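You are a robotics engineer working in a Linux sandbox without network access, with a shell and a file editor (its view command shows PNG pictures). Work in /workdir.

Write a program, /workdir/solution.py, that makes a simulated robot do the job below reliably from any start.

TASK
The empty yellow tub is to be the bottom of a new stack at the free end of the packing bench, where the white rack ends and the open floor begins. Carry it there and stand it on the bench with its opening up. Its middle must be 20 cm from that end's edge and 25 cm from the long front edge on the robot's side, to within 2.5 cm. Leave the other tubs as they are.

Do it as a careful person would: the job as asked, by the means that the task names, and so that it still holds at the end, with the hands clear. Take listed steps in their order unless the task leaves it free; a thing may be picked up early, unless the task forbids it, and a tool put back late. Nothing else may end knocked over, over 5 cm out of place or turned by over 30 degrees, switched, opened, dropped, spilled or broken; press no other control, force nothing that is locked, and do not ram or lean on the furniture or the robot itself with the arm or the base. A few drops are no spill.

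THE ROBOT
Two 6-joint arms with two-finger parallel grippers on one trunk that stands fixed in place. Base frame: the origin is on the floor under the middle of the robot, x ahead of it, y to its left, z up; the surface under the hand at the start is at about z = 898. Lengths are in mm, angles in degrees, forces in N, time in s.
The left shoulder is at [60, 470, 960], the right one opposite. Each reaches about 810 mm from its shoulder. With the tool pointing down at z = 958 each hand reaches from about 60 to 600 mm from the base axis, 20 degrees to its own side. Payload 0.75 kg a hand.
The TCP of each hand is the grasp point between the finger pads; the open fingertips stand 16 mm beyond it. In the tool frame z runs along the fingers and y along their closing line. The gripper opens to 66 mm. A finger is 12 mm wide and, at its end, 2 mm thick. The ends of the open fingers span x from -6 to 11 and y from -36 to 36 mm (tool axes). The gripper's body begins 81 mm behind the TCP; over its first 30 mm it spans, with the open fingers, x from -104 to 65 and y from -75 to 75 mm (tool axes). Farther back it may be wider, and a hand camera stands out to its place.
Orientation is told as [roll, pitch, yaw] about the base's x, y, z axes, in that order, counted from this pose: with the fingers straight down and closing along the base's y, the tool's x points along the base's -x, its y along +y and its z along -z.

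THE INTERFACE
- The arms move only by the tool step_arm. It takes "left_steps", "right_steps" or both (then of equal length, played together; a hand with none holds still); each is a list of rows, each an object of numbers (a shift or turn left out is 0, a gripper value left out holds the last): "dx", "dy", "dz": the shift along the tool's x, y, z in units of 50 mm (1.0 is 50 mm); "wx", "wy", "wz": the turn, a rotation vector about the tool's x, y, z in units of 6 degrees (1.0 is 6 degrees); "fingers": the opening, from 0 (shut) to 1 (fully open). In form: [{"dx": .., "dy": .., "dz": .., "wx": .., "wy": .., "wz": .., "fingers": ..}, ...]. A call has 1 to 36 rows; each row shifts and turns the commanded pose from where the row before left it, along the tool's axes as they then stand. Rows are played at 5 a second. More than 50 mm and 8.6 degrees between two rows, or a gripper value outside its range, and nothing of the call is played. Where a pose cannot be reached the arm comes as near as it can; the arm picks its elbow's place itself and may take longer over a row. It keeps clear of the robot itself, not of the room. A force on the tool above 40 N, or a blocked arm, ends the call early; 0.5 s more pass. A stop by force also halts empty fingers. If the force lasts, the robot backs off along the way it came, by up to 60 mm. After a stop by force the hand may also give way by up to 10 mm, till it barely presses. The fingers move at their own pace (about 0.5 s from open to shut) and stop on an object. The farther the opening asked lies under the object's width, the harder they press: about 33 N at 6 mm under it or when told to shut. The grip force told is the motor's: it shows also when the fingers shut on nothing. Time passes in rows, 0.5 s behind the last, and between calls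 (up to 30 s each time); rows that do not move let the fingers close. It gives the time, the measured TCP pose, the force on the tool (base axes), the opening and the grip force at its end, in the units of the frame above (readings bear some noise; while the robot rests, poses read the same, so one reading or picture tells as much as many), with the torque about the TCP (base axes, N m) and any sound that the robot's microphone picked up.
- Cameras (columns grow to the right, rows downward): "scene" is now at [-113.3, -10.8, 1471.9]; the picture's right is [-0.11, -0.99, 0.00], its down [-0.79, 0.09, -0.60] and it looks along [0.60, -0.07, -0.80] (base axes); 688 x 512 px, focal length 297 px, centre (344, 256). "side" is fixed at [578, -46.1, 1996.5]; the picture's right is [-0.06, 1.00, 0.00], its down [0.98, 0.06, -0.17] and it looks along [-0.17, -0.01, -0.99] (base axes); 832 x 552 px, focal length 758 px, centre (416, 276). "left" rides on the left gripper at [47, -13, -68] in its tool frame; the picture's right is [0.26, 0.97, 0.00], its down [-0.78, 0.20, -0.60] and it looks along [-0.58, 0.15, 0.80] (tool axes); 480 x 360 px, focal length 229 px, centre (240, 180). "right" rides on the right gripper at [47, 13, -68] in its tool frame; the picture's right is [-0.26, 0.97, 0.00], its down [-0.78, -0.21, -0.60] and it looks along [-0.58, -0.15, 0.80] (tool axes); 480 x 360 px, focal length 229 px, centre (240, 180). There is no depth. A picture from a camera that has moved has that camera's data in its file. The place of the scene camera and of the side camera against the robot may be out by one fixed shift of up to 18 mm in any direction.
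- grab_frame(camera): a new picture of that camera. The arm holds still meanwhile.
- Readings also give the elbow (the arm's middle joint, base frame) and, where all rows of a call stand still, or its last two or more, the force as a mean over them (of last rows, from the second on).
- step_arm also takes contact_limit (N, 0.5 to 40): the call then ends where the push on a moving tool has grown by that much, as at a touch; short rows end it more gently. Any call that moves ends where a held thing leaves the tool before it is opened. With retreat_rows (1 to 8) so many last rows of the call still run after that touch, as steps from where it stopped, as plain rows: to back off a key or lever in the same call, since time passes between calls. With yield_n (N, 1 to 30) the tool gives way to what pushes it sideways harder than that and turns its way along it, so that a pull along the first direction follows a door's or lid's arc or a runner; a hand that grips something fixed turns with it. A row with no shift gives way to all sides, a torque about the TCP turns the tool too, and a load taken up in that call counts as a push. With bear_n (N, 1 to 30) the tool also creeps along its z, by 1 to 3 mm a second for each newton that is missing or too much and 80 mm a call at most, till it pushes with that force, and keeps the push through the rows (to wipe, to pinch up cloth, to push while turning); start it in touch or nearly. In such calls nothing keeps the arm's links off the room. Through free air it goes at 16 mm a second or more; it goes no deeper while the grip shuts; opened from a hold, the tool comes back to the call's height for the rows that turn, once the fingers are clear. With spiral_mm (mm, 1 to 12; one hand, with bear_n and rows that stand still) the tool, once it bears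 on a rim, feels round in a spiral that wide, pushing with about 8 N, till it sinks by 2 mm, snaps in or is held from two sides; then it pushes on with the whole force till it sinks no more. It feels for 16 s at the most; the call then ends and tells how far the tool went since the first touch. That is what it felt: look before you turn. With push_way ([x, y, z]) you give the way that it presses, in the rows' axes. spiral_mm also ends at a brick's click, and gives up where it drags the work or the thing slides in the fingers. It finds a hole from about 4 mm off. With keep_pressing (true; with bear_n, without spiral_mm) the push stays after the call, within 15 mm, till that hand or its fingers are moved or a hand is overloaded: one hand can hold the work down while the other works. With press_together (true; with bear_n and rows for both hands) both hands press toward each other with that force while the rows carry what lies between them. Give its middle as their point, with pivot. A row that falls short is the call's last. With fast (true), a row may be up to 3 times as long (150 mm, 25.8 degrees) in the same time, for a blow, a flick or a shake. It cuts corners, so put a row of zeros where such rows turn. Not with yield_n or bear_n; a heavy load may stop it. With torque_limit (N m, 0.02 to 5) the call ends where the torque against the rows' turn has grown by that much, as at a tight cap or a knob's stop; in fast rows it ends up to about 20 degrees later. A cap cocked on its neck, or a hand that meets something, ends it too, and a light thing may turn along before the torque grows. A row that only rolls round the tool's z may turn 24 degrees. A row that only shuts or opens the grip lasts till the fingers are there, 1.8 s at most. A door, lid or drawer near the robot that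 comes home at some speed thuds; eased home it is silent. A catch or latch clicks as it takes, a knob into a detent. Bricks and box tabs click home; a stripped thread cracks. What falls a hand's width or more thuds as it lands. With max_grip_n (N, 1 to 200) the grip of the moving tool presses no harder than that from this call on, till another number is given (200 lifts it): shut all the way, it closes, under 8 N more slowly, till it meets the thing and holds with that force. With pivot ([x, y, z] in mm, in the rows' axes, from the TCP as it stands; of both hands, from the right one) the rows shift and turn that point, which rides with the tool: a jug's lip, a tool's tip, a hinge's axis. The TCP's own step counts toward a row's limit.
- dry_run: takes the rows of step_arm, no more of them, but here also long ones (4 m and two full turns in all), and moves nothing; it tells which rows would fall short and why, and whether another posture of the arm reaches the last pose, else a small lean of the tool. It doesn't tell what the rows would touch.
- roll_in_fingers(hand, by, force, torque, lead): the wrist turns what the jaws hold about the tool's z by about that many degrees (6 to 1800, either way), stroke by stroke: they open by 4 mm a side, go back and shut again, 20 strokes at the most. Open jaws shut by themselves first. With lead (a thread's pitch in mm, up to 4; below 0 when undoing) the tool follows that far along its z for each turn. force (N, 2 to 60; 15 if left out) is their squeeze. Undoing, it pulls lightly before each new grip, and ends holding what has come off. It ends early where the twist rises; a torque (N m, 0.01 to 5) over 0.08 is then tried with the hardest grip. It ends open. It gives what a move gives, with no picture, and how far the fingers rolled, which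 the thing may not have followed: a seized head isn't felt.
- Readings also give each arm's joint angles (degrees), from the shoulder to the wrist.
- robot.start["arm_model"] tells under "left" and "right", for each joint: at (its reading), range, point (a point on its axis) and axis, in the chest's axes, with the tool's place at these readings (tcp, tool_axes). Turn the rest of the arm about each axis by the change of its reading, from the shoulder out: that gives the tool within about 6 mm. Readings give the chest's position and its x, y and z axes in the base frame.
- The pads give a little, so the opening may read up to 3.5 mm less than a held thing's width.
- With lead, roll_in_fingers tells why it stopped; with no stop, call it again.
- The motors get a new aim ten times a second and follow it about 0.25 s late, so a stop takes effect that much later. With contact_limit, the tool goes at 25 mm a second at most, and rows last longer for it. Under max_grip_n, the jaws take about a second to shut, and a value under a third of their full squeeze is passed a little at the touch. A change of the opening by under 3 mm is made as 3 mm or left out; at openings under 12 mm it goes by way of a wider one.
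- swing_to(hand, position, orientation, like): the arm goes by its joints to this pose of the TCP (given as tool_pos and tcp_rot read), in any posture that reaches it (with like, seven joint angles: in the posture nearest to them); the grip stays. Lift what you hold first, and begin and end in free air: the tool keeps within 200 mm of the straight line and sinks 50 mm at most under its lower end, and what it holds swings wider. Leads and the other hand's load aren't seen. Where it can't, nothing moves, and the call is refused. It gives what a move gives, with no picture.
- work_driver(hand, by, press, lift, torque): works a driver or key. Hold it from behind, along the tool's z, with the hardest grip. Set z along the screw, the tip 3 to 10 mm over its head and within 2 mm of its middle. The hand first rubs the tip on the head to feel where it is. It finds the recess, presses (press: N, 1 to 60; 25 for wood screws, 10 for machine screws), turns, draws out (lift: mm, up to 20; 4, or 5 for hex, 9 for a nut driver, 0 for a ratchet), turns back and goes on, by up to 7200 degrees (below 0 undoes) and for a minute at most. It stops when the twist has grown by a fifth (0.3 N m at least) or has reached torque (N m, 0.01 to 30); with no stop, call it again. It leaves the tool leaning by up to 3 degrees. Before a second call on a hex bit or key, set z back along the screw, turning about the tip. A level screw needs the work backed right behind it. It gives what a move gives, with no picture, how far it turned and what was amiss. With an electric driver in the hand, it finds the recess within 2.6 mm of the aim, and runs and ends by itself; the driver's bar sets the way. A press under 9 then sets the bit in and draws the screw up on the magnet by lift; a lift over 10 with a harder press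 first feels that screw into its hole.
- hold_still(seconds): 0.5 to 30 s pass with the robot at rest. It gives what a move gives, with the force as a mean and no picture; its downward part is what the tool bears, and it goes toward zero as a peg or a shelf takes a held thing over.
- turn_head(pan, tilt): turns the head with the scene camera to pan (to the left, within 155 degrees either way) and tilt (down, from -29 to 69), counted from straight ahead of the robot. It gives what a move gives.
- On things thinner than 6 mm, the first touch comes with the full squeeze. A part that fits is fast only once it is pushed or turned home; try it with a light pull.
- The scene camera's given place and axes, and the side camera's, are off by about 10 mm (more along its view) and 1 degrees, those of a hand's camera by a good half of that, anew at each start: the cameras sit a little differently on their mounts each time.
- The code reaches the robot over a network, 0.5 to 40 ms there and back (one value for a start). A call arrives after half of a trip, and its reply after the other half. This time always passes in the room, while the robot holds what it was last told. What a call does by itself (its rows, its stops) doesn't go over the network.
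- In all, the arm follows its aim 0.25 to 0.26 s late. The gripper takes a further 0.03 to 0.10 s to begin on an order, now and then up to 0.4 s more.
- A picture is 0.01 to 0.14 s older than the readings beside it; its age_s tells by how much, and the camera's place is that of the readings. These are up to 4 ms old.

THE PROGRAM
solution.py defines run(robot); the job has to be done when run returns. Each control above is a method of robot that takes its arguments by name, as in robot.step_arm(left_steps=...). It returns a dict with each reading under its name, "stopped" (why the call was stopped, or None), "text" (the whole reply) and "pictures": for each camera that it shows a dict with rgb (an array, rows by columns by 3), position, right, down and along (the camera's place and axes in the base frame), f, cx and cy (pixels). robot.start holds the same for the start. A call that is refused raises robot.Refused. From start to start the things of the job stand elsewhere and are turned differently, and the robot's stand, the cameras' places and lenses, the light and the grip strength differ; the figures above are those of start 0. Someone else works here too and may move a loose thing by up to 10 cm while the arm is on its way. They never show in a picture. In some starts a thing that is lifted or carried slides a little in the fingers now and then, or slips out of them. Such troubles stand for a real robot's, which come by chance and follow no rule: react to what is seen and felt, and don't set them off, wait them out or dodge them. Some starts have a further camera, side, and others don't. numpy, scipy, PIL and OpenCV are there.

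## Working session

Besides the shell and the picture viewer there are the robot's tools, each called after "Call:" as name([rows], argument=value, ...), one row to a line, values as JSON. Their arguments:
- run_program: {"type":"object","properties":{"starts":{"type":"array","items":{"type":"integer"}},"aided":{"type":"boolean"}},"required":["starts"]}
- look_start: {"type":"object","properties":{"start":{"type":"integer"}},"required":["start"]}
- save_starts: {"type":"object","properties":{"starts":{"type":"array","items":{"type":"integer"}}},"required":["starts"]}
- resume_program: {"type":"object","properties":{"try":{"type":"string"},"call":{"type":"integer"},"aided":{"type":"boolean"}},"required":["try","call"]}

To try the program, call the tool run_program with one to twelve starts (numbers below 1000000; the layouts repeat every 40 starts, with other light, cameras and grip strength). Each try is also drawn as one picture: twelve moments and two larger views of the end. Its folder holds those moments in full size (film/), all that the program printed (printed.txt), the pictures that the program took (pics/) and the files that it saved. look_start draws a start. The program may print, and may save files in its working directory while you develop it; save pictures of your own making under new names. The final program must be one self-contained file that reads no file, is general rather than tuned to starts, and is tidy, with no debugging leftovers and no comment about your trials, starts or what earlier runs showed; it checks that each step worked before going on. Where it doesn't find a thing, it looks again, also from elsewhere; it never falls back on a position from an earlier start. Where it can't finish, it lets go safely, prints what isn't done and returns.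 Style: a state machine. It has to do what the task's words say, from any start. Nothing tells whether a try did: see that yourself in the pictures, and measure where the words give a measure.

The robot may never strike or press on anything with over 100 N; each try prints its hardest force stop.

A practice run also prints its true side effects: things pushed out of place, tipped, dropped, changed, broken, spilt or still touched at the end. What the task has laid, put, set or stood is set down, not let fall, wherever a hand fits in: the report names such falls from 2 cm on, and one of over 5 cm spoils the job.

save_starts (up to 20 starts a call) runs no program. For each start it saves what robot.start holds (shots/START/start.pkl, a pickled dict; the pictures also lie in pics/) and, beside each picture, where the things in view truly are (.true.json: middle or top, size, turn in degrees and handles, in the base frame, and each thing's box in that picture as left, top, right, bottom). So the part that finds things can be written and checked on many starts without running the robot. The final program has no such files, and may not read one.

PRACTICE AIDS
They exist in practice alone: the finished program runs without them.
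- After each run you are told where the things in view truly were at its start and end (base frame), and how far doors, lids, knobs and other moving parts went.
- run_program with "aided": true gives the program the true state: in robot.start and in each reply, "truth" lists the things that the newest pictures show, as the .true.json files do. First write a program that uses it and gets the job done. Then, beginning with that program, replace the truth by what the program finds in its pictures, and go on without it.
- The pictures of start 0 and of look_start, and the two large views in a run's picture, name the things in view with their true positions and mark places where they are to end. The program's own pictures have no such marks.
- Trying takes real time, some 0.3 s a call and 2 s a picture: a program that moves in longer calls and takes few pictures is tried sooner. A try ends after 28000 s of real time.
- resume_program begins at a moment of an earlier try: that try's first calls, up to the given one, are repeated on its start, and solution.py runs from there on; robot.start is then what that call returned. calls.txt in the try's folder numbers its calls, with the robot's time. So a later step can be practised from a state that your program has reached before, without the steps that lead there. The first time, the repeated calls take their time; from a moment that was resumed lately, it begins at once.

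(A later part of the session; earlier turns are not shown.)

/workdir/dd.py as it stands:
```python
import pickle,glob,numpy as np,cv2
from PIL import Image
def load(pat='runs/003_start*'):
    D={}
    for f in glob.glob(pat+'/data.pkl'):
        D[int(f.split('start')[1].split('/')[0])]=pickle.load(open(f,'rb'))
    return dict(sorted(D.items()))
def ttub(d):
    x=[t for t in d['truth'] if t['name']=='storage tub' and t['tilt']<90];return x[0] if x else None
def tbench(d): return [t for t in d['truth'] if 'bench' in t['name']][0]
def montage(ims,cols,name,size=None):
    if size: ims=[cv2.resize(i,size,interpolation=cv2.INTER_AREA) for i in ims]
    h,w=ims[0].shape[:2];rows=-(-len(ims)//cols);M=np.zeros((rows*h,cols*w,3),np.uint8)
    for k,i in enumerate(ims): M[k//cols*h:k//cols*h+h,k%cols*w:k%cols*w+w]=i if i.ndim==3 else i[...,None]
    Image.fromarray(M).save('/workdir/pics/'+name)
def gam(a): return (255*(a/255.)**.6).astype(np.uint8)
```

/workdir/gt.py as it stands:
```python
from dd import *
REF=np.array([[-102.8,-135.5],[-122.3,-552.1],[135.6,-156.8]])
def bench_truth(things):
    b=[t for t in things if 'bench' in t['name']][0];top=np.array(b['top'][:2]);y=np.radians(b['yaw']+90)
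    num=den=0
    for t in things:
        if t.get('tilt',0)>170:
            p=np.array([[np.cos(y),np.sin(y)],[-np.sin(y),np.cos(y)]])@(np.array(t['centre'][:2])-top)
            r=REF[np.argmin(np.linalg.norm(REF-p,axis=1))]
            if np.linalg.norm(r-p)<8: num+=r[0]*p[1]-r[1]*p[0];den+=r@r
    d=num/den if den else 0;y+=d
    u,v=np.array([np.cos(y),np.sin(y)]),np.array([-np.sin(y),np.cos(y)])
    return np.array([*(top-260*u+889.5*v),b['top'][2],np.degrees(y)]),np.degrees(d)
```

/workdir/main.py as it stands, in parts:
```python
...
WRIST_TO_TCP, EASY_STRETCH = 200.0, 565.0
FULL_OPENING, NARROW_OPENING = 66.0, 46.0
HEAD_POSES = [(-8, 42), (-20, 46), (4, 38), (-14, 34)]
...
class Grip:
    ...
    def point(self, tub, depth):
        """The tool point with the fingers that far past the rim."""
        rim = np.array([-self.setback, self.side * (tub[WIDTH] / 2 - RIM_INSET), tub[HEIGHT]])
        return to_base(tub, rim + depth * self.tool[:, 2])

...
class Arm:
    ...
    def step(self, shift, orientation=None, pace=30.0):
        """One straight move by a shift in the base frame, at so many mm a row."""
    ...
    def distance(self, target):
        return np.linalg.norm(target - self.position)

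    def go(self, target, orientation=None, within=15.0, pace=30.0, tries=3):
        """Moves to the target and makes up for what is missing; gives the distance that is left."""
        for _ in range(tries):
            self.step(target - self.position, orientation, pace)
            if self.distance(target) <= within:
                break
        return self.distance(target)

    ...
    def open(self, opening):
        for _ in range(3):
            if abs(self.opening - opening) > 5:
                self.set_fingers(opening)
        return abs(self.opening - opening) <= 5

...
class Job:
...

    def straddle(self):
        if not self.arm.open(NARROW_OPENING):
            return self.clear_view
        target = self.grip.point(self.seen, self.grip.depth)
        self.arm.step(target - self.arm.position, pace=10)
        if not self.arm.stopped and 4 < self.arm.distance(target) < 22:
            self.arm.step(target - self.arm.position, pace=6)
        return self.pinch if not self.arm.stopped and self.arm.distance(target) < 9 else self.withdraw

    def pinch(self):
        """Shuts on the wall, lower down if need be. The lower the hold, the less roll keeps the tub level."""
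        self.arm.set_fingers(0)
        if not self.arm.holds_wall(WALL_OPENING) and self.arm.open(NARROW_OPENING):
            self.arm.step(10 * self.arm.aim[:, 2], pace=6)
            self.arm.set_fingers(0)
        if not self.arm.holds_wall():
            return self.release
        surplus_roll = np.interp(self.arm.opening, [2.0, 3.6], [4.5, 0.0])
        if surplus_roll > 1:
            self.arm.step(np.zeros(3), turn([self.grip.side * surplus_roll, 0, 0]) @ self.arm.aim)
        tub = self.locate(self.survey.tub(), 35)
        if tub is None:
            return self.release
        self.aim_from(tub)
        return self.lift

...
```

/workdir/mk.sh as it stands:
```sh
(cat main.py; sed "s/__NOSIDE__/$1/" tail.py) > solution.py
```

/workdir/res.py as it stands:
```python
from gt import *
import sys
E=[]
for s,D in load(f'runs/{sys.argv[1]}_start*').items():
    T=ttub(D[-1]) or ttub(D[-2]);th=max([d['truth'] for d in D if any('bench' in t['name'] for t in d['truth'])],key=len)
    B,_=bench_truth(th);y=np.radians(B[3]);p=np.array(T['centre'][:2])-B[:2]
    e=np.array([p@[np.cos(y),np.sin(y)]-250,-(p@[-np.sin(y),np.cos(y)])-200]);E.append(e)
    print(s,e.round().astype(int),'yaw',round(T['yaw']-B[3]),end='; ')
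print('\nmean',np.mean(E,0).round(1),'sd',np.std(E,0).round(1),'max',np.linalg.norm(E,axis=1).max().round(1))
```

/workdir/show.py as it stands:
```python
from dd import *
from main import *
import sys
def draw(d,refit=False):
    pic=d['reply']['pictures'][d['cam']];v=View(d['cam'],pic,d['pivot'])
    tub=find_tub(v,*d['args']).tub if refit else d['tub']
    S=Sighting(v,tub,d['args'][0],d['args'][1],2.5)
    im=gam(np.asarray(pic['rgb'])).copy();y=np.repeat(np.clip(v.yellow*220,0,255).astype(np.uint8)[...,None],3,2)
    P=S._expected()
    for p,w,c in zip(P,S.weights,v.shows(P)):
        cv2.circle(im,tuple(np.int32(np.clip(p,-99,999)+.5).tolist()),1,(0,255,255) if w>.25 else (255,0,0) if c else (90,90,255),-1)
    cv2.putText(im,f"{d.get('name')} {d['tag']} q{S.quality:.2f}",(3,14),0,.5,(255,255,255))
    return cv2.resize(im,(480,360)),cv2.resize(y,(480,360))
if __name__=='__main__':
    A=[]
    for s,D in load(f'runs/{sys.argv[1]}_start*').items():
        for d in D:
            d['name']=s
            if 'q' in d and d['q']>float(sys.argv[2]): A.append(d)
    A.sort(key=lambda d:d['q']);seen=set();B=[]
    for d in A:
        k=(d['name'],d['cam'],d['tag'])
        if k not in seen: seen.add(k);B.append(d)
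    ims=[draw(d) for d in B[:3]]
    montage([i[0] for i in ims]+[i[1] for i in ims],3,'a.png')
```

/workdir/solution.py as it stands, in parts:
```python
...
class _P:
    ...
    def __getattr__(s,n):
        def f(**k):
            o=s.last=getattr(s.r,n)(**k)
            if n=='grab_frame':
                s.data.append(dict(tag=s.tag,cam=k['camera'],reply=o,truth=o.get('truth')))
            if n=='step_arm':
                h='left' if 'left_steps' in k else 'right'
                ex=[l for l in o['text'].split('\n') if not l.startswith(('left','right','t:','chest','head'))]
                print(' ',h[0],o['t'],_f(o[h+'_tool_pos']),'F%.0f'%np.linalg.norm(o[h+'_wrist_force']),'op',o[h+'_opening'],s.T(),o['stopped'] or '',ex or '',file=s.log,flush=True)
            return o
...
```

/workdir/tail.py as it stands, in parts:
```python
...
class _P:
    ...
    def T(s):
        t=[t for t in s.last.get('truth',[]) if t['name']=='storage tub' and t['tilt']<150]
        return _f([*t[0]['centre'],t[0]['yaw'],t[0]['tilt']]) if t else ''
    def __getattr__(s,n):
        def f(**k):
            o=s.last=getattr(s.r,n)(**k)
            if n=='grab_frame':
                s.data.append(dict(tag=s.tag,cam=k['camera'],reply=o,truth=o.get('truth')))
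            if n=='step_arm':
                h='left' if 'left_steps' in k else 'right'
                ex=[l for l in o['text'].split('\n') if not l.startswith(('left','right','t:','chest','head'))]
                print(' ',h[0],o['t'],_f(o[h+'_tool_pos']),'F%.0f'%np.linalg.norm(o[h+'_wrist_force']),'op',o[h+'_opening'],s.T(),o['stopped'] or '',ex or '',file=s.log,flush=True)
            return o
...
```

View /workdir/runs/010_start44/film.png

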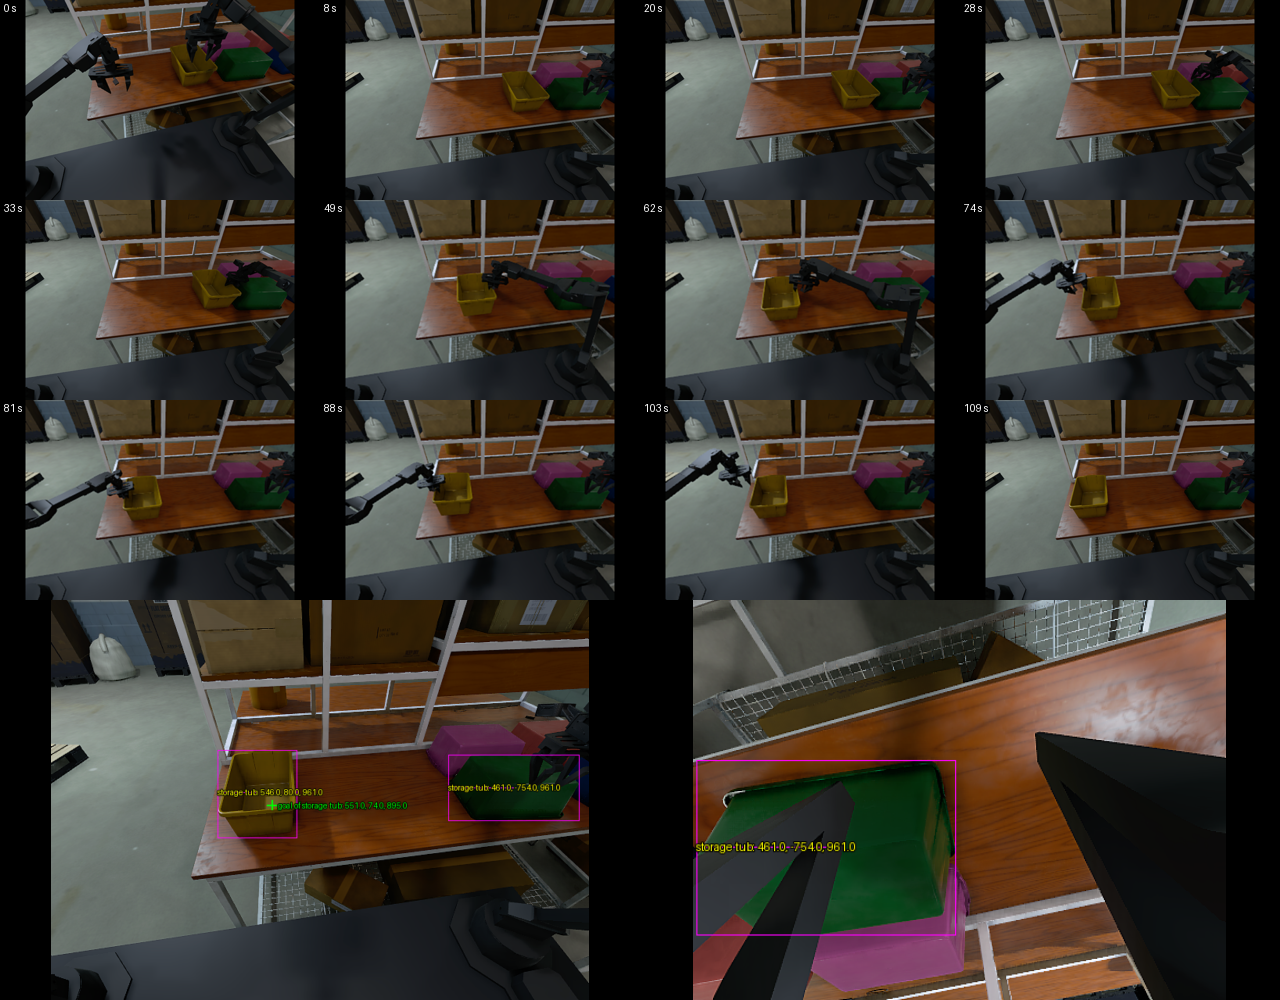

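```bash
cd /workdir && python3 - <<'EOF'
s=open('main.py').read()
def rep(a,b):
    global s
    assert s.count(a)==1,(a,s.count(a))
    s=s.replace(a,b)
rep("FULL_OPENING, NARROW_OPENING = 66.0, 46.0","FULL_OPENING, NARROW_OPENING, SNUG_OPENING = 66.0, 46.0, 28.0")
a=s.index("    def straddle(self):");b=s.index("    def pinch(self):")
s=s[:a]+'''    def straddle(self):
        """Lowers the fingers on both sides of the wall, narrowing them on the way to keep off other tubs."""
        for opening, depth in ((NARROW_OPENING, 12.0), (SNUG_OPENING, self.grip.depth)):
            target = self.grip.point(self.seen, depth)
            if not self.arm.open(opening) or self.arm.go(target, pace=9, tries=1) > 24 or self.arm.stopped:
                return self.release
        if self.arm.distance(target) > 4:
            self.arm.go(target, within=7, pace=6, tries=2)
        return self.pinch if not self.arm.stopped and self.arm.distance(target) < 9 else self.release

'''+s[b:]
rep("and self.arm.open(NARROW_OPENING):\n            self.arm.step(10","and self.arm.open(SNUG_OPENING):\n            self.arm.step(10")
open('main.py','w').write(s)
t=open('tail.py').read()
t=t.replace("s.T(),o['stopped']","s.T(),tuple(o[h+'_tcp_rot']),o['stopped']")
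open('tail.py','w').write(t)
EOF
sh mk.sh False
```

```text
(no output)
```

Call:
run_program(starts=[44,49,51,6], aided=true)

```text
start 44: the program ran to its end; ended at 102 s after 86 calls; force stops 0; side effects: none; picture: runs/011_start44/film.png
truly, at the start (base frame, mm): storage tub middle [529.0, -389.0, 961.0], turned 0.0 degrees; packing bench top [563.0, -615.0, 895.0], turned -90.0 degrees
truly, at the end (base frame, mm): storage tub middle [545.0, 81.0, 961.0], turned -1.0 degrees; packing bench top [563.0, -615.0, 895.0], turned -90.0 degrees; storage tub middle [461.0, -751.0, 961.0], turned -97.0 degrees

start 49: the program ran to its end; ended at 90 s after 73 calls; force stops 0; side effects: none; picture: runs/011_start49/film.png
truly, at the start (base frame, mm): storage tub middle [493.0, -314.0, 975.0], turned -5.0 degrees; packing bench top [513.0, -645.0, 909.0], turned -95.0 degrees
truly, at the end (base frame, mm): storage tub middle [553.0, 48.0, 975.0], turned -6.0 degrees; packing bench top [513.0, -645.0, 909.0], turned -95.0 degrees; storage tub middle [400.0, -773.0, 975.0], turned -101.0 degrees

start 51: the program ran to its end; ended at 89 s after 73 calls; force stops 0; side effects: none; picture: runs/011_start51/film.png
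truly, at the start (base frame, mm): storage tub middle [512.0, -233.0, 971.0], turned -2.0 degrees; packing bench top [513.0, -621.0, 905.0], turned -92.0 degrees; storage tub middle [407.0, -754.0, 971.0], turned -98.0 degrees; storage tub middle [645.0, -782.0, 971.0], turned 84.0 degrees; storage tub middle [377.0, -1170.0, 971.0], turned 87.0 degrees
truly, at the end (base frame, mm): storage tub middle [515.0, 69.0, 971.0], turned -3.0 degrees; packing bench top [513.0, -621.0, 905.0], turned -92.0 degrees; storage tub middle [407.0, -754.0, 971.0], turned -98.0 degrees

start 6: the program ran to its end; ended at 100 s after 84 calls; force stops 0; side effects: none; picture: runs/011_start6/film.png
truly, at the start (base frame, mm): storage tub middle [472.0, -410.0, 964.0], turned -7.0 degrees; packing bench top [490.0, -627.0, 894.0], turned -97.0 degrees; storage tub middle [372.0, -751.0, 964.0], turned -104.0 degrees
truly, at the end (base frame, mm): storage tub middle [564.0, 57.0, 964.0], turned -6.0 degrees; packing bench top [490.0, -627.0, 894.0], turned -97.0 degrees; storage tub middle [372.0, -751.0, 964.0], turned -104.0 degrees
```

```bash
cd /workdir && python3 res.py 011; for s in 49 51; do awk "/line_up \('left/,0" runs/011_start$s/log.txt | awk '/^straddle/,/^withdraw/' | grep -v fit | cut -c1-110 | head -44; done
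```

```text
6 [3 2] yaw 1; 44 [-5 -7] yaw -1; 49 [-4 -5] yaw -2; 51 [-4  0] yaw -2; 
mean [-2.6 -2.5] sd [3.2 3.2] max 8.0
straddle 
  l 62.9 [463 120 1088] F19 op 45.9 [496 8 975 -5 0] (-16.0, -26.0, 1.0)  
  l 65.0 [483 102 1036] F8 op 45.9 [496 8 975 -5 0] (-16.4, -26.2, 0.8)  
  l 65.9 [484 103 1035] F5 op 28.1 [496 8 975 -5 0] (-16.5, -26.1, 0.9)  
  l 67.2 [493 99 1013] F5 op 28.1 [496 8 975 -5 0] (-16.4, -26.1, 0.8)  
pinch 
  l 68.4 [493 100 1013] F3 op 3.8 [497 5 979 -5 2] (-16.3, -26.1, 0.6)  
lift 
  l 70.2 [492 102 1036] F20 op 3.8 [495 7 1000 -5 1] (-15.3, -25.4, 0.2)  
  l 71.3 [493 100 1051] F23 op 3.8 [496 5 1015 -5 1] (-15.5, -25.6, 0.3)  
carry 
  l 72.3 [500 107 1047] F21 op 3.8 [502 12 1012 -5 1] (-15.2, -25.4, 0.1)  
  l 73.4 [512 114 1048] F24 op 3.8 [515 19 1013 -5 2] (-15.5, -25.6, 0.2)  
  l 74.7 [537 132 1047] F26 op 3.8 [539 36 1013 -5 2] (-15.5, -25.6, 0.3)  
  l 75.8 [550 142 1047] F26 op 3.8 [552 46 1013 -6 2] (-15.3, -25.7, -0.1)  
set_down 
  l 77.4 [552 142 1022] F6 op 3.8 [553 45 988 -6 2] (-15.3, -25.7, -0.2)  
  l 78.5 [551 141 1013] F10 op 3.8 [552 45 979 -6 2] (-15.3, -25.5, -0.5)  
  l 79.6 [552 142 1012] F21 op 3.8 [553 46 979 -6 2] (-16.0, -25.9, 0.0)  
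  l 80.8 [552 143 1012] F23 op 3.8 [553 46 980 -6 3] (-16.6, -26.5, 0.5)  
check_place 
release 
  l 82.0 [549 144 1006] F6 op 45.6 [553 48 975 -6 0] (-16.1, -25.8, 0.3)  
withdraw 
straddle 
  l 60.1 [477 107 1081] F14 op 46.1 [518 7 971 -2 0] (-16.3, -20.9, 1.6)  
  l 62.2 [494 95 1038] F7 op 46.1 [518 7 971 -2 0] (-17.0, -21.5, 1.9)  
  l 63.4 [494 95 1037] F8 op 28.2 [518 3 971 -2 0] (-17.1, -21.5, 2.0)  
  l 64.9 [501 90 1012] F7 op 28.0 [518 3 971 -2 0] (-17.2, -21.5, 2.0)  
pinch 
  l 66.1 [501 91 1010] F21 op 3.8 [518 -4 971 -2 0] (-16.6, -21.1, 1.7)  
lift 
  l 67.9 [500 92 1036] F28 op 3.8 [516 -2 996 -2 1] (-15.9, -20.5, 1.2)  
  l 69.1 [502 90 1045] F29 op 3.8 [518 -4 1005 -2 1] (-16.0, -20.6, 1.3)  
carry 
  l 70.0 [504 98 1029] F23 op 3.8 [519 4 988 -2 2] (-14.9, -19.4, 0.9)  
  l 71.1 [506 110 1037] F24 op 3.8 [520 17 995 -2 3] (-14.6, -18.9, 0.8)  
  l 72.5 [504 143 1046] F29 op 3.8 [518 49 1004 -2 3] (-14.6, -18.7, 0.9)  
  l 73.6 [502 165 1045] F27 op 3.8 [515 71 1003 -2 3] (-14.7, -18.9, 0.6)  
set_down 
  l 75.1 [500 167 1021] F25 op 3.8 [513 72 979 -2 3] (-14.7, -19.0, 0.7)  
  l 76.3 [501 166 1018] F23 op 3.8 [514 71 977 -2 2] (-15.0, -19.4, 0.8)  
  l 77.4 [502 165 1015] F22 op 3.8 [516 70 975 -2 2] (-15.3, -19.7, 1.0)  
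  l 78.5 [502 166 1012] F22 op 3.8 [515 69 972 -3 1] (-15.5, -19.9, 1.2)  
  l 79.7 [502 165 1010] F22 op 3.8 [516 69 971 -3 0] (-15.9, -20.3, 1.4)  
  l 80.8 [502 166 1010] F21 op 3.8 [515 69 971 -3 0] (-16.3, -20.9, 1.6)  
check_place 
release 
  l 82.1 [500 164 1009] F7 op 45.8 [515 69 971 -3 0] (-16.6, -20.5, 1.3)  
withdraw 
```

```bash
cd /workdir && sh mk.sh False && python3 - <<'EOF'
s=open('solution.py').read()
s=s.replace("""            o=s.last=getattr(s.r,n)(**k)
""","""            if n=='step_arm' and s.tag=='carry':
                s.__dict__['cnt']=s.__dict__.get('cnt',0)+1
                if s.cnt in (4,12):
                    key=list(k)[0];k[key]=k[key][:2]+[{'fingers':.5},{'dx':0.},{'fingers':0.}]+k[key][2:];print('  DROP F0 injected',file=s.log)
            o=s.last=getattr(s.r,n)(**k)
""")
open('solution.py','w').write(s)
EOF
```

```text
(no output)
```

Call:
run_program(starts=[80,83,88,90,97], aided=true)

```text
start 80: the program ran to its end; ended at 69 s after 59 calls; force stops 0; side effects: none; picture: runs/012_start80/film.png
truly, at the start (base frame, mm): storage tub middle [488.0, -254.0, 965.0], turned 2.0 degrees; packing bench top [555.0, -528.0, 898.0], turned -88.0 degrees; storage tub middle [457.0, -667.0, 965.0], turned -95.0 degrees; storage tub middle [452.0, -1084.0, 965.0], turned 91.0 degrees; storage tub middle [696.0, -681.0, 965.0], turned 88.0 degrees
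truly, at the end (base frame, mm): storage tub middle [477.0, -149.0, 965.0], turned 12.0 degrees; packing bench top [555.0, -528.0, 898.0], turned -88.0 degrees; storage tub middle [457.0, -667.0, 965.0], turned -95.0 degrees

start 83: the program ran to its end; ended at 177 s after 144 calls; force stops 0; side effects: none; picture: runs/012_start83/film.png
truly, at the start (base frame, mm): storage tub middle [527.0, -220.0, 966.0], turned -5.0 degrees; packing bench top [536.0, -603.0, 897.0], turned -95.0 degrees
truly, at the end (base frame, mm): storage tub middle [586.0, 83.0, 966.0], turned -6.0 degrees; packing bench top [536.0, -603.0, 897.0], turned -95.0 degrees; storage tub middle [421.0, -730.0, 966.0], turned -102.0 degrees

start 88: the program ran to its end; ended at 148 s after 121 calls; force stops 0; side effects: none; picture: runs/012_start88/film.png
truly, at the start (base frame, mm): storage tub middle [494.0, -369.0, 960.0], turned 1.0 degrees; packing bench top [563.0, -574.0, 892.0], turned -89.0 degrees
truly, at the end (base frame, mm): storage tub middle [539.0, 118.0, 960.0], turned 2.0 degrees; packing bench top [563.0, -574.0, 892.0], turned -89.0 degrees; storage tub middle [462.0, -712.0, 960.0], turned -96.0 degrees

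start 90: the program ran to its end; ended at 159 s after 131 calls; force stops 0; side effects: none; picture: runs/012_start90/film.png
truly, at the start (base frame, mm): storage tub middle [570.0, -379.0, 975.0], turned 4.0 degrees; packing bench top [606.0, -555.0, 906.0], turned -86.0 degrees; storage tub middle [513.0, -698.0, 975.0], turned -93.0 degrees
truly, at the end (base frame, mm): storage tub middle [547.0, 136.0, 975.0], turned 5.0 degrees; packing bench top [606.0, -555.0, 906.0], turned -86.0 degrees; storage tub middle [513.0, -698.0, 975.0], turned -93.0 degrees

start 97: the program ran to its end; ended at 185 s after 153 calls; force stops 0; side effects: none; picture: runs/012_start97/film.png
truly, at the start (base frame, mm): storage tub middle [609.0, -298.0, 973.0], turned -1.0 degrees; packing bench top [594.0, -570.0, 904.0], turned -91.0 degrees; storage tub middle [489.0, -705.0, 973.0], turned -98.0 degrees
truly, at the end (base frame, mm): storage tub middle [588.0, 122.0, 973.0], turned -1.0 degrees; packing bench top [594.0, -570.0, 904.0], turned -91.0 degrees; storage tub middle [489.0, -705.0, 973.0], turned -98.0 degrees
```

```bash
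cd /workdir && python3 res.py 012; for s in 80 83 88; do awk '/DROP/,/^clear_view/' runs/012_start$s/log.txt | grep -v fit | sed 's/([-0-9., ]*)//' | cut -c1-200 ; done
```

```text
80 [-55 308] yaw 10; 83 [0 2] yaw -1; 88 [-2 -3] yaw 1; 90 [ 0 -4] yaw 1; 97 [-6 -2] yaw 0; 
mean [-12.7  60.2] sd [ 21.5 124. ] max 313.1
  DROP F0 injected
  r 34.3 [495 -231 1039] F17 op 10.8 [492 -124 965 2 0]   
set_down 
  r 35.6 [499 -228 1038] F24 op 10.8 [494 -120 965 2 0]   
  r 36.7 [499 -230 1038] F29 op 10.8 [494 -121 966 2 1]   
  r 37.9 [498 -234 1037] F33 op 10.4 [494 -123 969 2 3]   
  r 39.0 [498 -235 1035] F35 op 10.4 [494 -124 970 2 4]   
  r 40.1 [497 -232 1029] F32 op 10.4 [494 -123 969 2 3]   
  r 41.2 [495 -229 1025] F29 op 9.7 [494 -121 968 2 2]   
  r 42.4 [493 -226 1017] F27 op 7.6 [493 -121 966 2 1]   
  r 43.5 [493 -224 1015] F29 op 7.2 [493 -120 966 2 1]   
  r 44.6 [492 -224 1007] F27 op 5.4 [493 -121 966 2 1]   
  r 45.7 [493 -224 1001] F27 op 4.3 [493 -121 967 2 2]   
  r 46.9 [495 -225 997] F27 op 3.2 [493 -124 967 2 2]   
  r 48.0 [496 -227 993] F32 op 2.9 [494 -126 968 3 2]   
  r 49.1 [497 -229 988] F34 op 2.5 [494 -129 970 3 4]   
release 
  r 50.2 [498 -243 965] F15 op 45.7 [493 -143 981 5 12]   
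withdraw 
  r 52.9 [448 -276 1067] F9 op 45.7 [477 -149 965 12 0]   
  r 54.3 [451 -278 1110] F14 op 45.7 [477 -149 965 12 0]   
clear_view 
  DROP F0 injected
  r 34.5 [504 -190 1044] F21 op 10.7 [513 -86 969 -5 2]   
set_down 
  r 35.9 [506 -188 1043] F24 op 10.9 [514 -82 970 -4 3]   
  r 37.0 [506 -190 1043] F27 op 10.8 [514 -83 971 -4 4]   
  r 38.2 [506 -192 1042] F31 op 10.8 [514 -85 972 -4 4]   
  r 39.3 [506 -192 1042] F34 op 10.8 [514 -85 972 -4 4]   
  r 40.5 [505 -190 1041] F34 op 11.2 [514 -83 971 -4 3]   
release 
  r 41.6 [499 -185 1008] F5 op 46.1 [514 -81 966 -4 0]   
withdraw 
  r 44.0 [458 -209 1083] F10 op 46.1 [513 -83 966 -5 0]   
  r 45.1 [457 -209 1108] F11 op 46.1 [513 -83 966 -5 0]   
clear_view 
  DROP F0 injected
  l 112.8 [579 180 1047] F23 op 10.6 [582 74 966 -6 0]   
set_down 
  l 114.1 [583 178 1047] F21 op 10.6 [586 72 967 -6 1]   
  l 115.3 [582 181 1046] F25 op 10.4 [586 73 968 -6 2]   
  l 116.4 [582 182 1046] F25 op 10.4 [586 74 969 -6 2]   
  l 117.6 [582 183 1046] F27 op 10.4 [586 74 970 -6 2]   
  l 118.7 [582 182 1046] F30 op 10.6 [586 74 969 -6 2]   
check_place 
lift 
  l 120.6 [571 177 1045] F22 op 10.2 [578 68 970 -5 3]   
  l 122.3 [580 180 1077] F29 op 10.2 [585 71 1001 -5 3]   
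carry 
  l 123.3 [584 187 1076] F2 op 10.2 [587 79 1000 -5 3]   
set_down 
  l 124.8 [584 187 1046] F27 op 10.1 [590 78 971 -5 3]   
  l 126.0 [581 189 1045] F26 op 9.9 [586 79 973 -5 5]   
  l 127.1 [580 190 1045] F24 op 9.9 [586 79 973 -5 5]   
check_place 
lift 
  l 129.0 [577 191 1080] F27 op 9.9 [582 81 1008 -5 5]   
carry 
  l 129.9 [578 188 1081] F25 op 9.9 [578 77 1010 -8 5]   
set_down 
  l 131.7 [581 188 1050] F10 op 9.9 [580 77 978 -8 5]   
  l 132.8 [581 188 1044] F17 op 9.8 [580 77 974 -8 6]   
  l 134.0 [581 190 1044] F24 op 9.9 [580 78 975 -8 6]   
  l 135.1 [580 191 1044] F23 op 9.7 [580 78 976 -8 7]   
release 
  l 136.3 [576 187 1041] F6 op 45.6 [579 76 966 -8 0]   
withdraw 
  l 138.2 [539 206 1090] F21 op 45.6 [579 76 966 -8 0]   
  l 139.3 [536 213 1101] F9 op 45.6 [579 76 966 -8 0]   
clear_view 
  DROP F0 injected
  r 35.5 [476 -336 1043] F16 op 11.1 [478 -232 970 0 1]   
set_down 
  r 37.0 [481 -334 1032] F17 op 10.7 [482 -228 964 0 3]   
  r 38.2 [481 -336 1032] F22 op 10.7 [482 -229 965 0 3]   
  r 39.3 [481 -337 1031] F28 op 10.5 [482 -230 966 0 4]   
  r 40.4 [477 -338 1027] F28 op 9.7 [479 -225 975 0 11]   
  r 41.6 [477 -338 1026] F32 op 9.7 [478 -225 976 0 12]   
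  r 42.7 [475 -332 1022] F31 op 9.7 [478 -217 981 0 16]   
  r 43.9 [475 -332 1020] F32 op 10.1 [478 -215 983 0 18]   
  r 45.0 [475 -334 1014] F28 op 10.9 [476 -217 988 0 23]   
  r 46.1 [474 -334 1002] F23 op 13.4 [471 -216 994 2 32]   
  r 47.3 [475 -334 995] F20 op 14.9 [471 -218 997 3 37]   
  r 48.4 [477 -336 988] F23 op 16.4 [471 -220 998 3 40]   
release 
  r 49.6 [472 -336 969] F4 op 46.4 [471 -222 999 3 42]   
withdraw 
  r 52.3 [425 -368 1081] F9 op 46.2 [464 -236 960 -1 0]   
  r 53.5 [426 -368 1100] F9 op 46.2 [464 -236 960 -1 0]   
clear_view 
  DROP F0 injected
  l 119.8 [504 117 1022] F15 op 8.4 [501 19 960 0 0]   
  l 121.1 [514 145 1034] F11 op 8.4 [513 52 966 1 4]   
  l 122.9 [537 212 1048] F30 op 8.4 [537 118 980 2 4]   
set_down 
  l 124.6 [535 212 1024] F26 op 8.2 [536 115 962 2 1]   
  l 125.8 [536 212 1020] F23 op 8.2 [536 114 960 2 0]   
  l 126.9 [536 212 1020] F24 op 8.2 [536 114 960 2 0]   
  l 128.0 [536 211 1020] F21 op 8.2 [537 113 960 2 0]   
  l 129.2 [536 211 1020] F22 op 8.2 [537 113 960 2 0]   
  l 130.3 [536 211 1020] F24 op 8.2 [537 113 960 2 0]   
check_place 
lift 
  l 132.2 [531 212 1040] F25 op 8.2 [531 117 975 2 3]   
  l 133.3 [535 210 1055] F28 op 8.2 [535 115 990 2 3]   
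carry 
  l 134.3 [538 215 1056] F28 op 8.2 [538 120 990 2 3]   
set_down 
  l 135.8 [542 216 1028] F13 op 8.2 [541 120 964 2 3]   
  l 137.0 [541 216 1019] F23 op 8.0 [541 118 960 2 0]   
  l 138.1 [540 217 1019] F24 op 8.0 [540 118 960 2 0]   
  l 139.2 [539 216 1019] F25 op 8.0 [539 118 960 2 0]   
check_place 
release 
  l 140.5 [536 215 1016] F8 op 46.0 [539 118 960 2 0]   
withdraw 
  l 142.5 [514 229 1075] F9 op 46.0 [539 118 960 2 0]   
  l 143.6 [512 232 1103] F12 op 46.0 [539 118 960 2 0]   
clear_view 
```

```bash
cd /workdir && grep -E 'fit|END|^decide' runs/012_start80/log.txt | cut -c1-150; python3 show.py 012 0.2
```

```text
  fit scene [515 -255 896 1 318 217 134] [-0.1 -0.3 0.0] q0.66 m1.25 [488 -254 965 2 0]
decide [209.1 625.2]
  fit right [488 -257 894 2 317 217 134] [-2.3 -1.4 0.1] q0.70 m1.35 [488 -254 965 2 0]
  fit right [489 -254 896 2 317 217 134] [-2.4 -0.4 0.8] q0.87 m1.53 [488 -254 965 2 0]
  fit right [489 -255 896 2 317 217 134] [-2.5 -0.4 0.9] q0.87 m1.54 [488 -254 965 2 0]
  fit scene [509 -258 898 2 317 217 134] [-0.0 -0.0 -0.0] q0.68 m1.29 [488 -254 965 2 0]
  fit scene [509 -258 898 2 317 217 134] [-0.0 0.0 -0.0] q0.63 m1.17 [488 -254 965 2 0]
  fit scene [496 -149 899 12 317 217 134] [-0.2 -0.0 -0.0] q0.62 m1.16 [477 -149 965 12 0]
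  fit scene [495 -150 900 12 318 217 135] [-0.3 -0.0 -0.0] q0.62 m1.15 [477 -149 965 12 0]
  fit scene [495 -147 899 12 318 217 135] [-0.2 -0.0 -0.0] q0.59 m1.09 [477 -149 965 12 0]
  fit scene [494 -148 900 12 318 217 134] [-0.1 0.0 -0.0] q0.65 m1.19 [477 -149 965 12 0]
  fit scene [496 -149 900 12 317 217 135] [-0.2 -0.1 -0.0] q0.62 m1.14 [477 -149 965 12 0]
END the yellow tub was not found standing on the bench
```

View /workdir/pics/a.png

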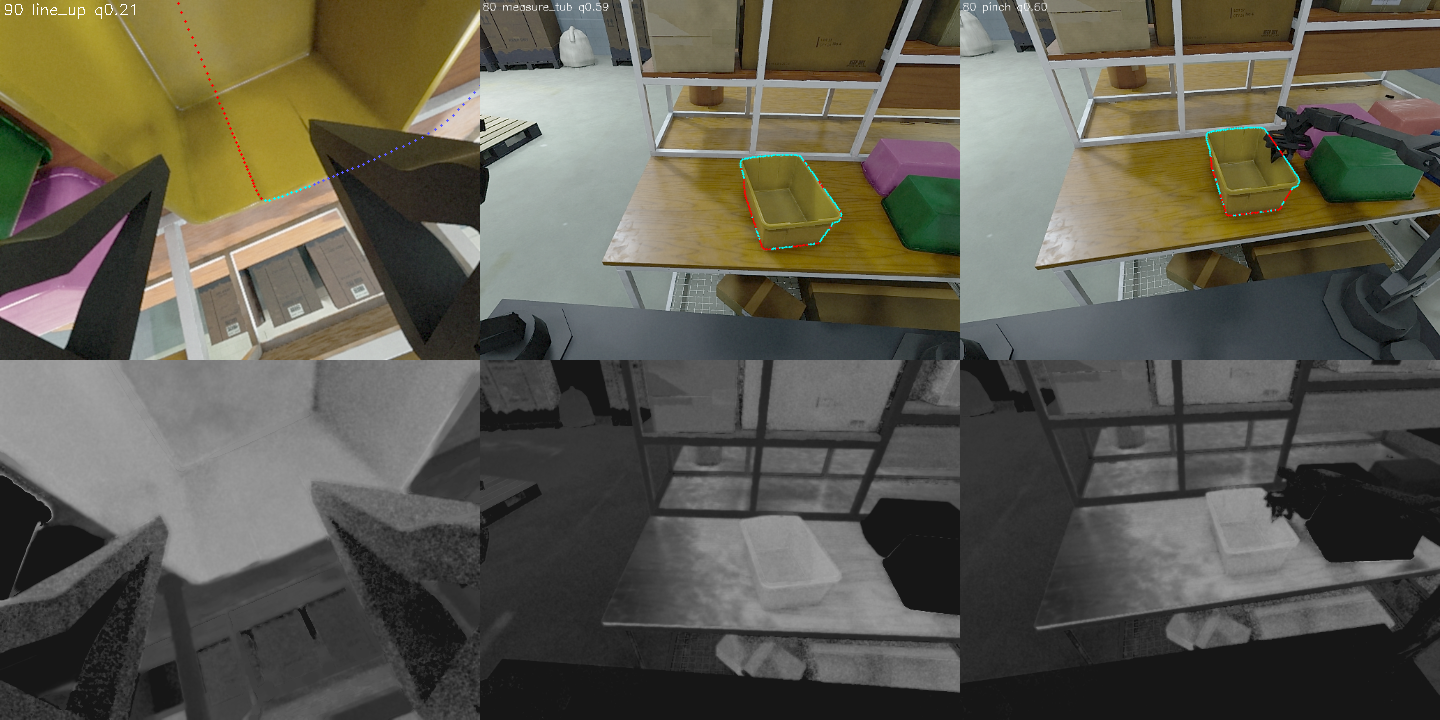

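Call:
save_starts(starts=[80,81,82,83,84,85,86,87,88,89,90,91,92,93,94,95,96,97,98,99])

```text
shots/80: start.pkl, pics/000_scene.true.json, pics/000_right.true.json, pics/000_left.true.json, pics/000_side.true.json
shots/81: start.pkl, pics/000_scene.true.json, pics/000_right.true.json, pics/000_left.true.json, pics/000_side.true.json
shots/82: start.pkl, pics/000_scene.true.json, pics/000_right.true.json, pics/000_left.true.json, pics/000_side.true.json
shots/83: start.pkl, pics/000_scene.true.json, pics/000_right.true.json, pics/000_left.true.json, pics/000_side.true.json
shots/84: start.pkl, pics/000_scene.true.json, pics/000_right.true.json, pics/000_left.true.json, pics/000_side.true.json
shots/85: start.pkl, pics/000_scene.true.json, pics/000_right.true.json, pics/000_left.true.json, pics/000_side.true.json
shots/86: start.pkl, pics/000_scene.true.json, pics/000_right.true.json, pics/000_left.true.json, pics/000_side.true.json
shots/87: start.pkl, pics/000_scene.true.json, pics/000_right.true.json, pics/000_left.true.json, pics/000_side.true.json
shots/88: start.pkl, pics/000_scene.true.json, pics/000_right.true.json, pics/000_left.true.json, pics/000_side.true.json
shots/89: start.pkl, pics/000_scene.true.json, pics/000_right.true.json, pics/000_left.true.json, pics/000_side.true.json
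shots/90: start.pkl, pics/000_scene.true.json, pics/000_right.true.json, pics/000_left.true.json, pics/000_side.true.json
shots/91: start.pkl, pics/000_scene.true.json, pics/000_right.true.json, pics/000_left.true.json, pics/000_side.true.json
shots/92: start.pkl, pics/000_scene.true.json, pics/000_right.true.json, pics/000_left.true.json, pics/000_side.true.json
shots/93: start.pkl, pics/000_scene.true.json, pics/000_right.true.json, pics/000_left.true.json, pics/000_side.true.json
shots/94: start.pkl, pics/000_scene.true.json, pics/000_right.true.json, pics/000_left.true.json, pics/000_side.true.json
shots/95: start.pkl, pics/000_scene.true.json, pics/000_right.true.json, pics/000_left.true.json, pics/000_side.true.json
shots/96: start.pkl, pics/000_scene.true.json, pics/000_right.true.json, pics/000_left.true.json, pics/000_side.true.json
shots/97: start.pkl, pics/000_scene.true.json, pics/000_right.true.json, pics/000_left.true.json, pics/000_side.true.json
shots/98: start.pkl, pics/000_scene.true.json, pics/000_right.true.json, pics/000_left.true.json, pics/000_side.true.json
shots/99: start.pkl, pics/000_scene.true.json, pics/000_right.true.json, pics/000_left.true.json, pics/000_side.true.json
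```

Call:
save_starts(starts=[120,121,122,123,124,125,126,127,128,129,130,131,132,133,134,135,136,137,138,139])

```text
shots/120: start.pkl, pics/000_scene.true.json, pics/000_right.true.json, pics/000_left.true.json, pics/000_side.true.json
shots/121: start.pkl, pics/000_scene.true.json, pics/000_right.true.json, pics/000_left.true.json, pics/000_side.true.json
shots/122: start.pkl, pics/000_scene.true.json, pics/000_right.true.json, pics/000_left.true.json, pics/000_side.true.json
shots/123: start.pkl, pics/000_scene.true.json, pics/000_right.true.json, pics/000_left.true.json, pics/000_side.true.json
shots/124: start.pkl, pics/000_scene.true.json, pics/000_right.true.json, pics/000_left.true.json, pics/000_side.true.json
shots/125: start.pkl, pics/000_scene.true.json, pics/000_right.true.json, pics/000_left.true.json, pics/000_side.true.json
shots/126: start.pkl, pics/000_scene.true.json, pics/000_right.true.json, pics/000_left.true.json, pics/000_side.true.json
shots/127: start.pkl, pics/000_scene.true.json, pics/000_right.true.json, pics/000_left.true.json, pics/000_side.true.json
shots/128: start.pkl, pics/000_scene.true.json, pics/000_right.true.json, pics/000_left.true.json, pics/000_side.true.json
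shots/129: start.pkl, pics/000_scene.true.json, pics/000_right.true.json, pics/000_left.true.json, pics/000_side.true.json
shots/130: start.pkl, pics/000_scene.true.json, pics/000_right.true.json, pics/000_left.true.json, pics/000_side.true.json
shots/131: start.pkl, pics/000_scene.true.json, pics/000_right.true.json, pics/000_left.true.json, pics/000_side.true.json
shots/132: start.pkl, pics/000_scene.true.json, pics/000_right.true.json, pics/000_left.true.json, pics/000_side.true.json
shots/133: start.pkl, pics/000_scene.true.json, pics/000_right.true.json, pics/000_left.true.json, pics/000_side.true.json
shots/134: start.pkl, pics/000_scene.true.json, pics/000_right.true.json, pics/000_left.true.json, pics/000_side.true.json
shots/135: start.pkl, pics/000_scene.true.json, pics/000_right.true.json, pics/000_left.true.json, pics/000_side.true.json
shots/136: start.pkl, pics/000_scene.true.json, pics/000_right.true.json, pics/000_left.true.json, pics/000_side.true.json
shots/137: start.pkl, pics/000_scene.true.json, pics/000_right.true.json, pics/000_left.true.json, pics/000_side.true.json
shots/138: start.pkl, pics/000_scene.true.json, pics/000_right.true.json, pics/000_left.true.json, pics/000_side.true.json
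shots/139: start.pkl, pics/000_scene.true.json, pics/000_right.true.json, pics/000_left.true.json, pics/000_side.true.json
```

Call:
save_starts(starts=[160,161,162,163,164,165,166,167,168,169,170,171,172,173,174,175,176,177,178,179])

```text
shots/160: start.pkl, pics/000_scene.true.json, pics/000_right.true.json, pics/000_left.true.json, pics/000_side.true.json
shots/161: start.pkl, pics/000_scene.true.json, pics/000_right.true.json, pics/000_left.true.json, pics/000_side.true.json
shots/162: start.pkl, pics/000_scene.true.json, pics/000_right.true.json, pics/000_left.true.json, pics/000_side.true.json
shots/163: start.pkl, pics/000_scene.true.json, pics/000_right.true.json, pics/000_left.true.json, pics/000_side.true.json
shots/164: start.pkl, pics/000_scene.true.json, pics/000_right.true.json, pics/000_left.true.json, pics/000_side.true.json
shots/165: start.pkl, pics/000_scene.true.json, pics/000_right.true.json, pics/000_left.true.json, pics/000_side.true.json
shots/166: start.pkl, pics/000_scene.true.json, pics/000_right.true.json, pics/000_left.true.json, pics/000_side.true.json
shots/167: start.pkl, pics/000_scene.true.json, pics/000_right.true.json, pics/000_left.true.json, pics/000_side.true.json
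shots/168: start.pkl, pics/000_scene.true.json, pics/000_right.true.json, pics/000_left.true.json, pics/000_side.true.json
shots/169: start.pkl, pics/000_scene.true.json, pics/000_right.true.json, pics/000_left.true.json, pics/000_side.true.json
shots/170: start.pkl, pics/000_scene.true.json, pics/000_right.true.json, pics/000_left.true.json, pics/000_side.true.json
shots/171: start.pkl, pics/000_scene.true.json, pics/000_right.true.json, pics/000_left.true.json, pics/000_side.true.json
shots/172: start.pkl, pics/000_scene.true.json, pics/000_right.true.json, pics/000_left.true.json, pics/000_side.true.json
shots/173: start.pkl, pics/000_scene.true.json, pics/000_right.true.json, pics/000_left.true.json, pics/000_side.true.json
shots/174: start.pkl, pics/000_scene.true.json, pics/000_right.true.json, pics/000_left.true.json, pics/000_side.true.json
shots/175: start.pkl, pics/000_scene.true.json, pics/000_right.true.json, pics/000_left.true.json, pics/000_side.true.json
shots/176: start.pkl, pics/000_scene.true.json, pics/000_right.true.json, pics/000_left.true.json, pics/000_side.true.json
shots/177: start.pkl, pics/000_scene.true.json, pics/000_right.true.json, pics/000_left.true.json, pics/000_side.true.json
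shots/178: start.pkl, pics/000_scene.true.json, pics/000_right.true.json, pics/000_left.true.json, pics/000_side.true.json
shots/179: start.pkl, pics/000_scene.true.json, pics/000_right.true.json, pics/000_left.true.json, pics/000_side.true.json
```

Call:
save_starts(starts=[200,201,202,203,204,205,206,207,208,209,210,211,212,213,214,215,216,217,218,219])

```text
shots/200: start.pkl, pics/000_scene.true.json, pics/000_right.true.json, pics/000_left.true.json, pics/000_side.true.json
shots/201: start.pkl, pics/000_scene.true.json, pics/000_right.true.json, pics/000_left.true.json, pics/000_side.true.json
shots/202: start.pkl, pics/000_scene.true.json, pics/000_right.true.json, pics/000_left.true.json, pics/000_side.true.json
shots/203: start.pkl, pics/000_scene.true.json, pics/000_right.true.json, pics/000_left.true.json, pics/000_side.true.json
shots/204: start.pkl, pics/000_scene.true.json, pics/000_right.true.json, pics/000_left.true.json, pics/000_side.true.json
shots/205: start.pkl, pics/000_scene.true.json, pics/000_right.true.json, pics/000_left.true.json, pics/000_side.true.json
shots/206: start.pkl, pics/000_scene.true.json, pics/000_right.true.json, pics/000_left.true.json, pics/000_side.true.json
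shots/207: start.pkl, pics/000_scene.true.json, pics/000_right.true.json, pics/000_left.true.json, pics/000_side.true.json
shots/208: start.pkl, pics/000_scene.true.json, pics/000_right.true.json, pics/000_left.true.json, pics/000_side.true.json
shots/209: start.pkl, pics/000_scene.true.json, pics/000_right.true.json, pics/000_left.true.json, pics/000_side.true.json
shots/210: start.pkl, pics/000_scene.true.json, pics/000_right.true.json, pics/000_left.true.json, pics/000_side.true.json
shots/211: start.pkl, pics/000_scene.true.json, pics/000_right.true.json, pics/000_left.true.json, pics/000_side.true.json
shots/212: start.pkl, pics/000_scene.true.json, pics/000_right.true.json, pics/000_left.true.json, pics/000_side.true.json
shots/213: start.pkl, pics/000_scene.true.json, pics/000_right.true.json, pics/000_left.true.json, pics/000_side.true.json
shots/214: start.pkl, pics/000_scene.true.json, pics/000_right.true.json, pics/000_left.true.json, pics/000_side.true.json
shots/215: start.pkl, pics/000_scene.true.json, pics/000_right.true.json, pics/000_left.true.json, pics/000_side.true.json
shots/216: start.pkl, pics/000_scene.true.json, pics/000_right.true.json, pics/000_left.true.json, pics/000_side.true.json
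shots/217: start.pkl, pics/000_scene.true.json, pics/000_right.true.json, pics/000_left.true.json, pics/000_side.true.json
shots/218: start.pkl, pics/000_scene.true.json, pics/000_right.true.json, pics/000_left.true.json, pics/000_side.true.json
shots/219: start.pkl, pics/000_scene.true.json, pics/000_right.true.json, pics/000_left.true.json, pics/000_side.true.json
```

Call:
save_starts(starts=[240,241,242,243,244,245,246,247,248,249,250,251,252,253,254,255,256,257,258,259])

```text
shots/240: start.pkl, pics/000_scene.true.json, pics/000_right.true.json, pics/000_left.true.json, pics/000_side.true.json
shots/241: start.pkl, pics/000_scene.true.json, pics/000_right.true.json, pics/000_left.true.json, pics/000_side.true.json
shots/242: start.pkl, pics/000_scene.true.json, pics/000_right.true.json, pics/000_left.true.json, pics/000_side.true.json
shots/243: start.pkl, pics/000_scene.true.json, pics/000_right.true.json, pics/000_left.true.json, pics/000_side.true.json
shots/244: start.pkl, pics/000_scene.true.json, pics/000_right.true.json, pics/000_left.true.json, pics/000_side.true.json
shots/245: start.pkl, pics/000_scene.true.json, pics/000_right.true.json, pics/000_left.true.json, pics/000_side.true.json
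shots/246: start.pkl, pics/000_scene.true.json, pics/000_right.true.json, pics/000_left.true.json, pics/000_side.true.json
shots/247: start.pkl, pics/000_scene.true.json, pics/000_right.true.json, pics/000_left.true.json, pics/000_side.true.json
shots/248: start.pkl, pics/000_scene.true.json, pics/000_right.true.json, pics/000_left.true.json, pics/000_side.true.json
shots/249: start.pkl, pics/000_scene.true.json, pics/000_right.true.json, pics/000_left.true.json, pics/000_side.true.json
shots/250: start.pkl, pics/000_scene.true.json, pics/000_right.true.json, pics/000_left.true.json, pics/000_side.true.json
shots/251: start.pkl, pics/000_scene.true.json, pics/000_right.true.json, pics/000_left.true.json, pics/000_side.true.json
shots/252: start.pkl, pics/000_scene.true.json, pics/000_right.true.json, pics/000_left.true.json, pics/000_side.true.json
shots/253: start.pkl, pics/000_scene.true.json, pics/000_right.true.json, pics/000_left.true.json, pics/000_side.true.json
shots/254: start.pkl, pics/000_scene.true.json, pics/000_right.true.json, pics/000_left.true.json, pics/000_side.true.json
shots/255: start.pkl, pics/000_scene.true.json, pics/000_right.true.json, pics/000_left.true.json, pics/000_side.true.json
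shots/256: start.pkl, pics/000_scene.true.json, pics/000_right.true.json, pics/000_left.true.json, pics/000_side.true.json
shots/257: start.pkl, pics/000_scene.true.json, pics/000_right.true.json, pics/000_left.true.json, pics/000_side.true.json
shots/258: start.pkl, pics/000_scene.true.json, pics/000_right.true.json, pics/000_left.true.json, pics/000_side.true.json
shots/259: start.pkl, pics/000_scene.true.json, pics/000_right.true.json, pics/000_left.true.json, pics/000_side.true.json
```

Call:
save_starts(starts=[280,281,282,283,284,285,286,287,288,289,290,291,292,293,294,295,296,297,298,299])

```text
shots/280: start.pkl, pics/000_scene.true.json, pics/000_right.true.json, pics/000_left.true.json, pics/000_side.true.json
shots/281: start.pkl, pics/000_scene.true.json, pics/000_right.true.json, pics/000_left.true.json, pics/000_side.true.json
shots/282: start.pkl, pics/000_scene.true.json, pics/000_right.true.json, pics/000_left.true.json, pics/000_side.true.json
shots/283: start.pkl, pics/000_scene.true.json, pics/000_right.true.json, pics/000_left.true.json, pics/000_side.true.json
shots/284: start.pkl, pics/000_scene.true.json, pics/000_right.true.json, pics/000_left.true.json, pics/000_side.true.json
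shots/285: start.pkl, pics/000_scene.true.json, pics/000_right.true.json, pics/000_left.true.json, pics/000_side.true.json
shots/286: start.pkl, pics/000_scene.true.json, pics/000_right.true.json, pics/000_left.true.json, pics/000_side.true.json
shots/287: start.pkl, pics/000_scene.true.json, pics/000_right.true.json, pics/000_left.true.json, pics/000_side.true.json
shots/288: start.pkl, pics/000_scene.true.json, pics/000_right.true.json, pics/000_left.true.json, pics/000_side.true.json
shots/289: start.pkl, pics/000_scene.true.json, pics/000_right.true.json, pics/000_left.true.json, pics/000_side.true.json
shots/290: start.pkl, pics/000_scene.true.json, pics/000_right.true.json, pics/000_left.true.json, pics/000_side.true.json
shots/291: start.pkl, pics/000_scene.true.json, pics/000_right.true.json, pics/000_left.true.json, pics/000_side.true.json
shots/292: start.pkl, pics/000_scene.true.json, pics/000_right.true.json, pics/000_left.true.json, pics/000_side.true.json
shots/293: start.pkl, pics/000_scene.true.json, pics/000_right.true.json, pics/000_left.true.json, pics/000_side.true.json
shots/294: start.pkl, pics/000_scene.true.json, pics/000_right.true.json, pics/000_left.true.json, pics/000_side.true.json
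shots/295: start.pkl, pics/000_scene.true.json, pics/000_right.true.json, pics/000_left.true.json, pics/000_side.true.json
shots/296: start.pkl, pics/000_scene.true.json, pics/000_right.true.json, pics/000_left.true.json, pics/000_side.true.json
shots/297: start.pkl, pics/000_scene.true.json, pics/000_right.true.json, pics/000_left.true.json, pics/000_side.true.json
shots/298: start.pkl, pics/000_scene.true.json, pics/000_right.true.json, pics/000_left.true.json, pics/000_side.true.json
shots/299: start.pkl, pics/000_scene.true.json, pics/000_right.true.json, pics/000_left.true.json, pics/000_side.true.json
```

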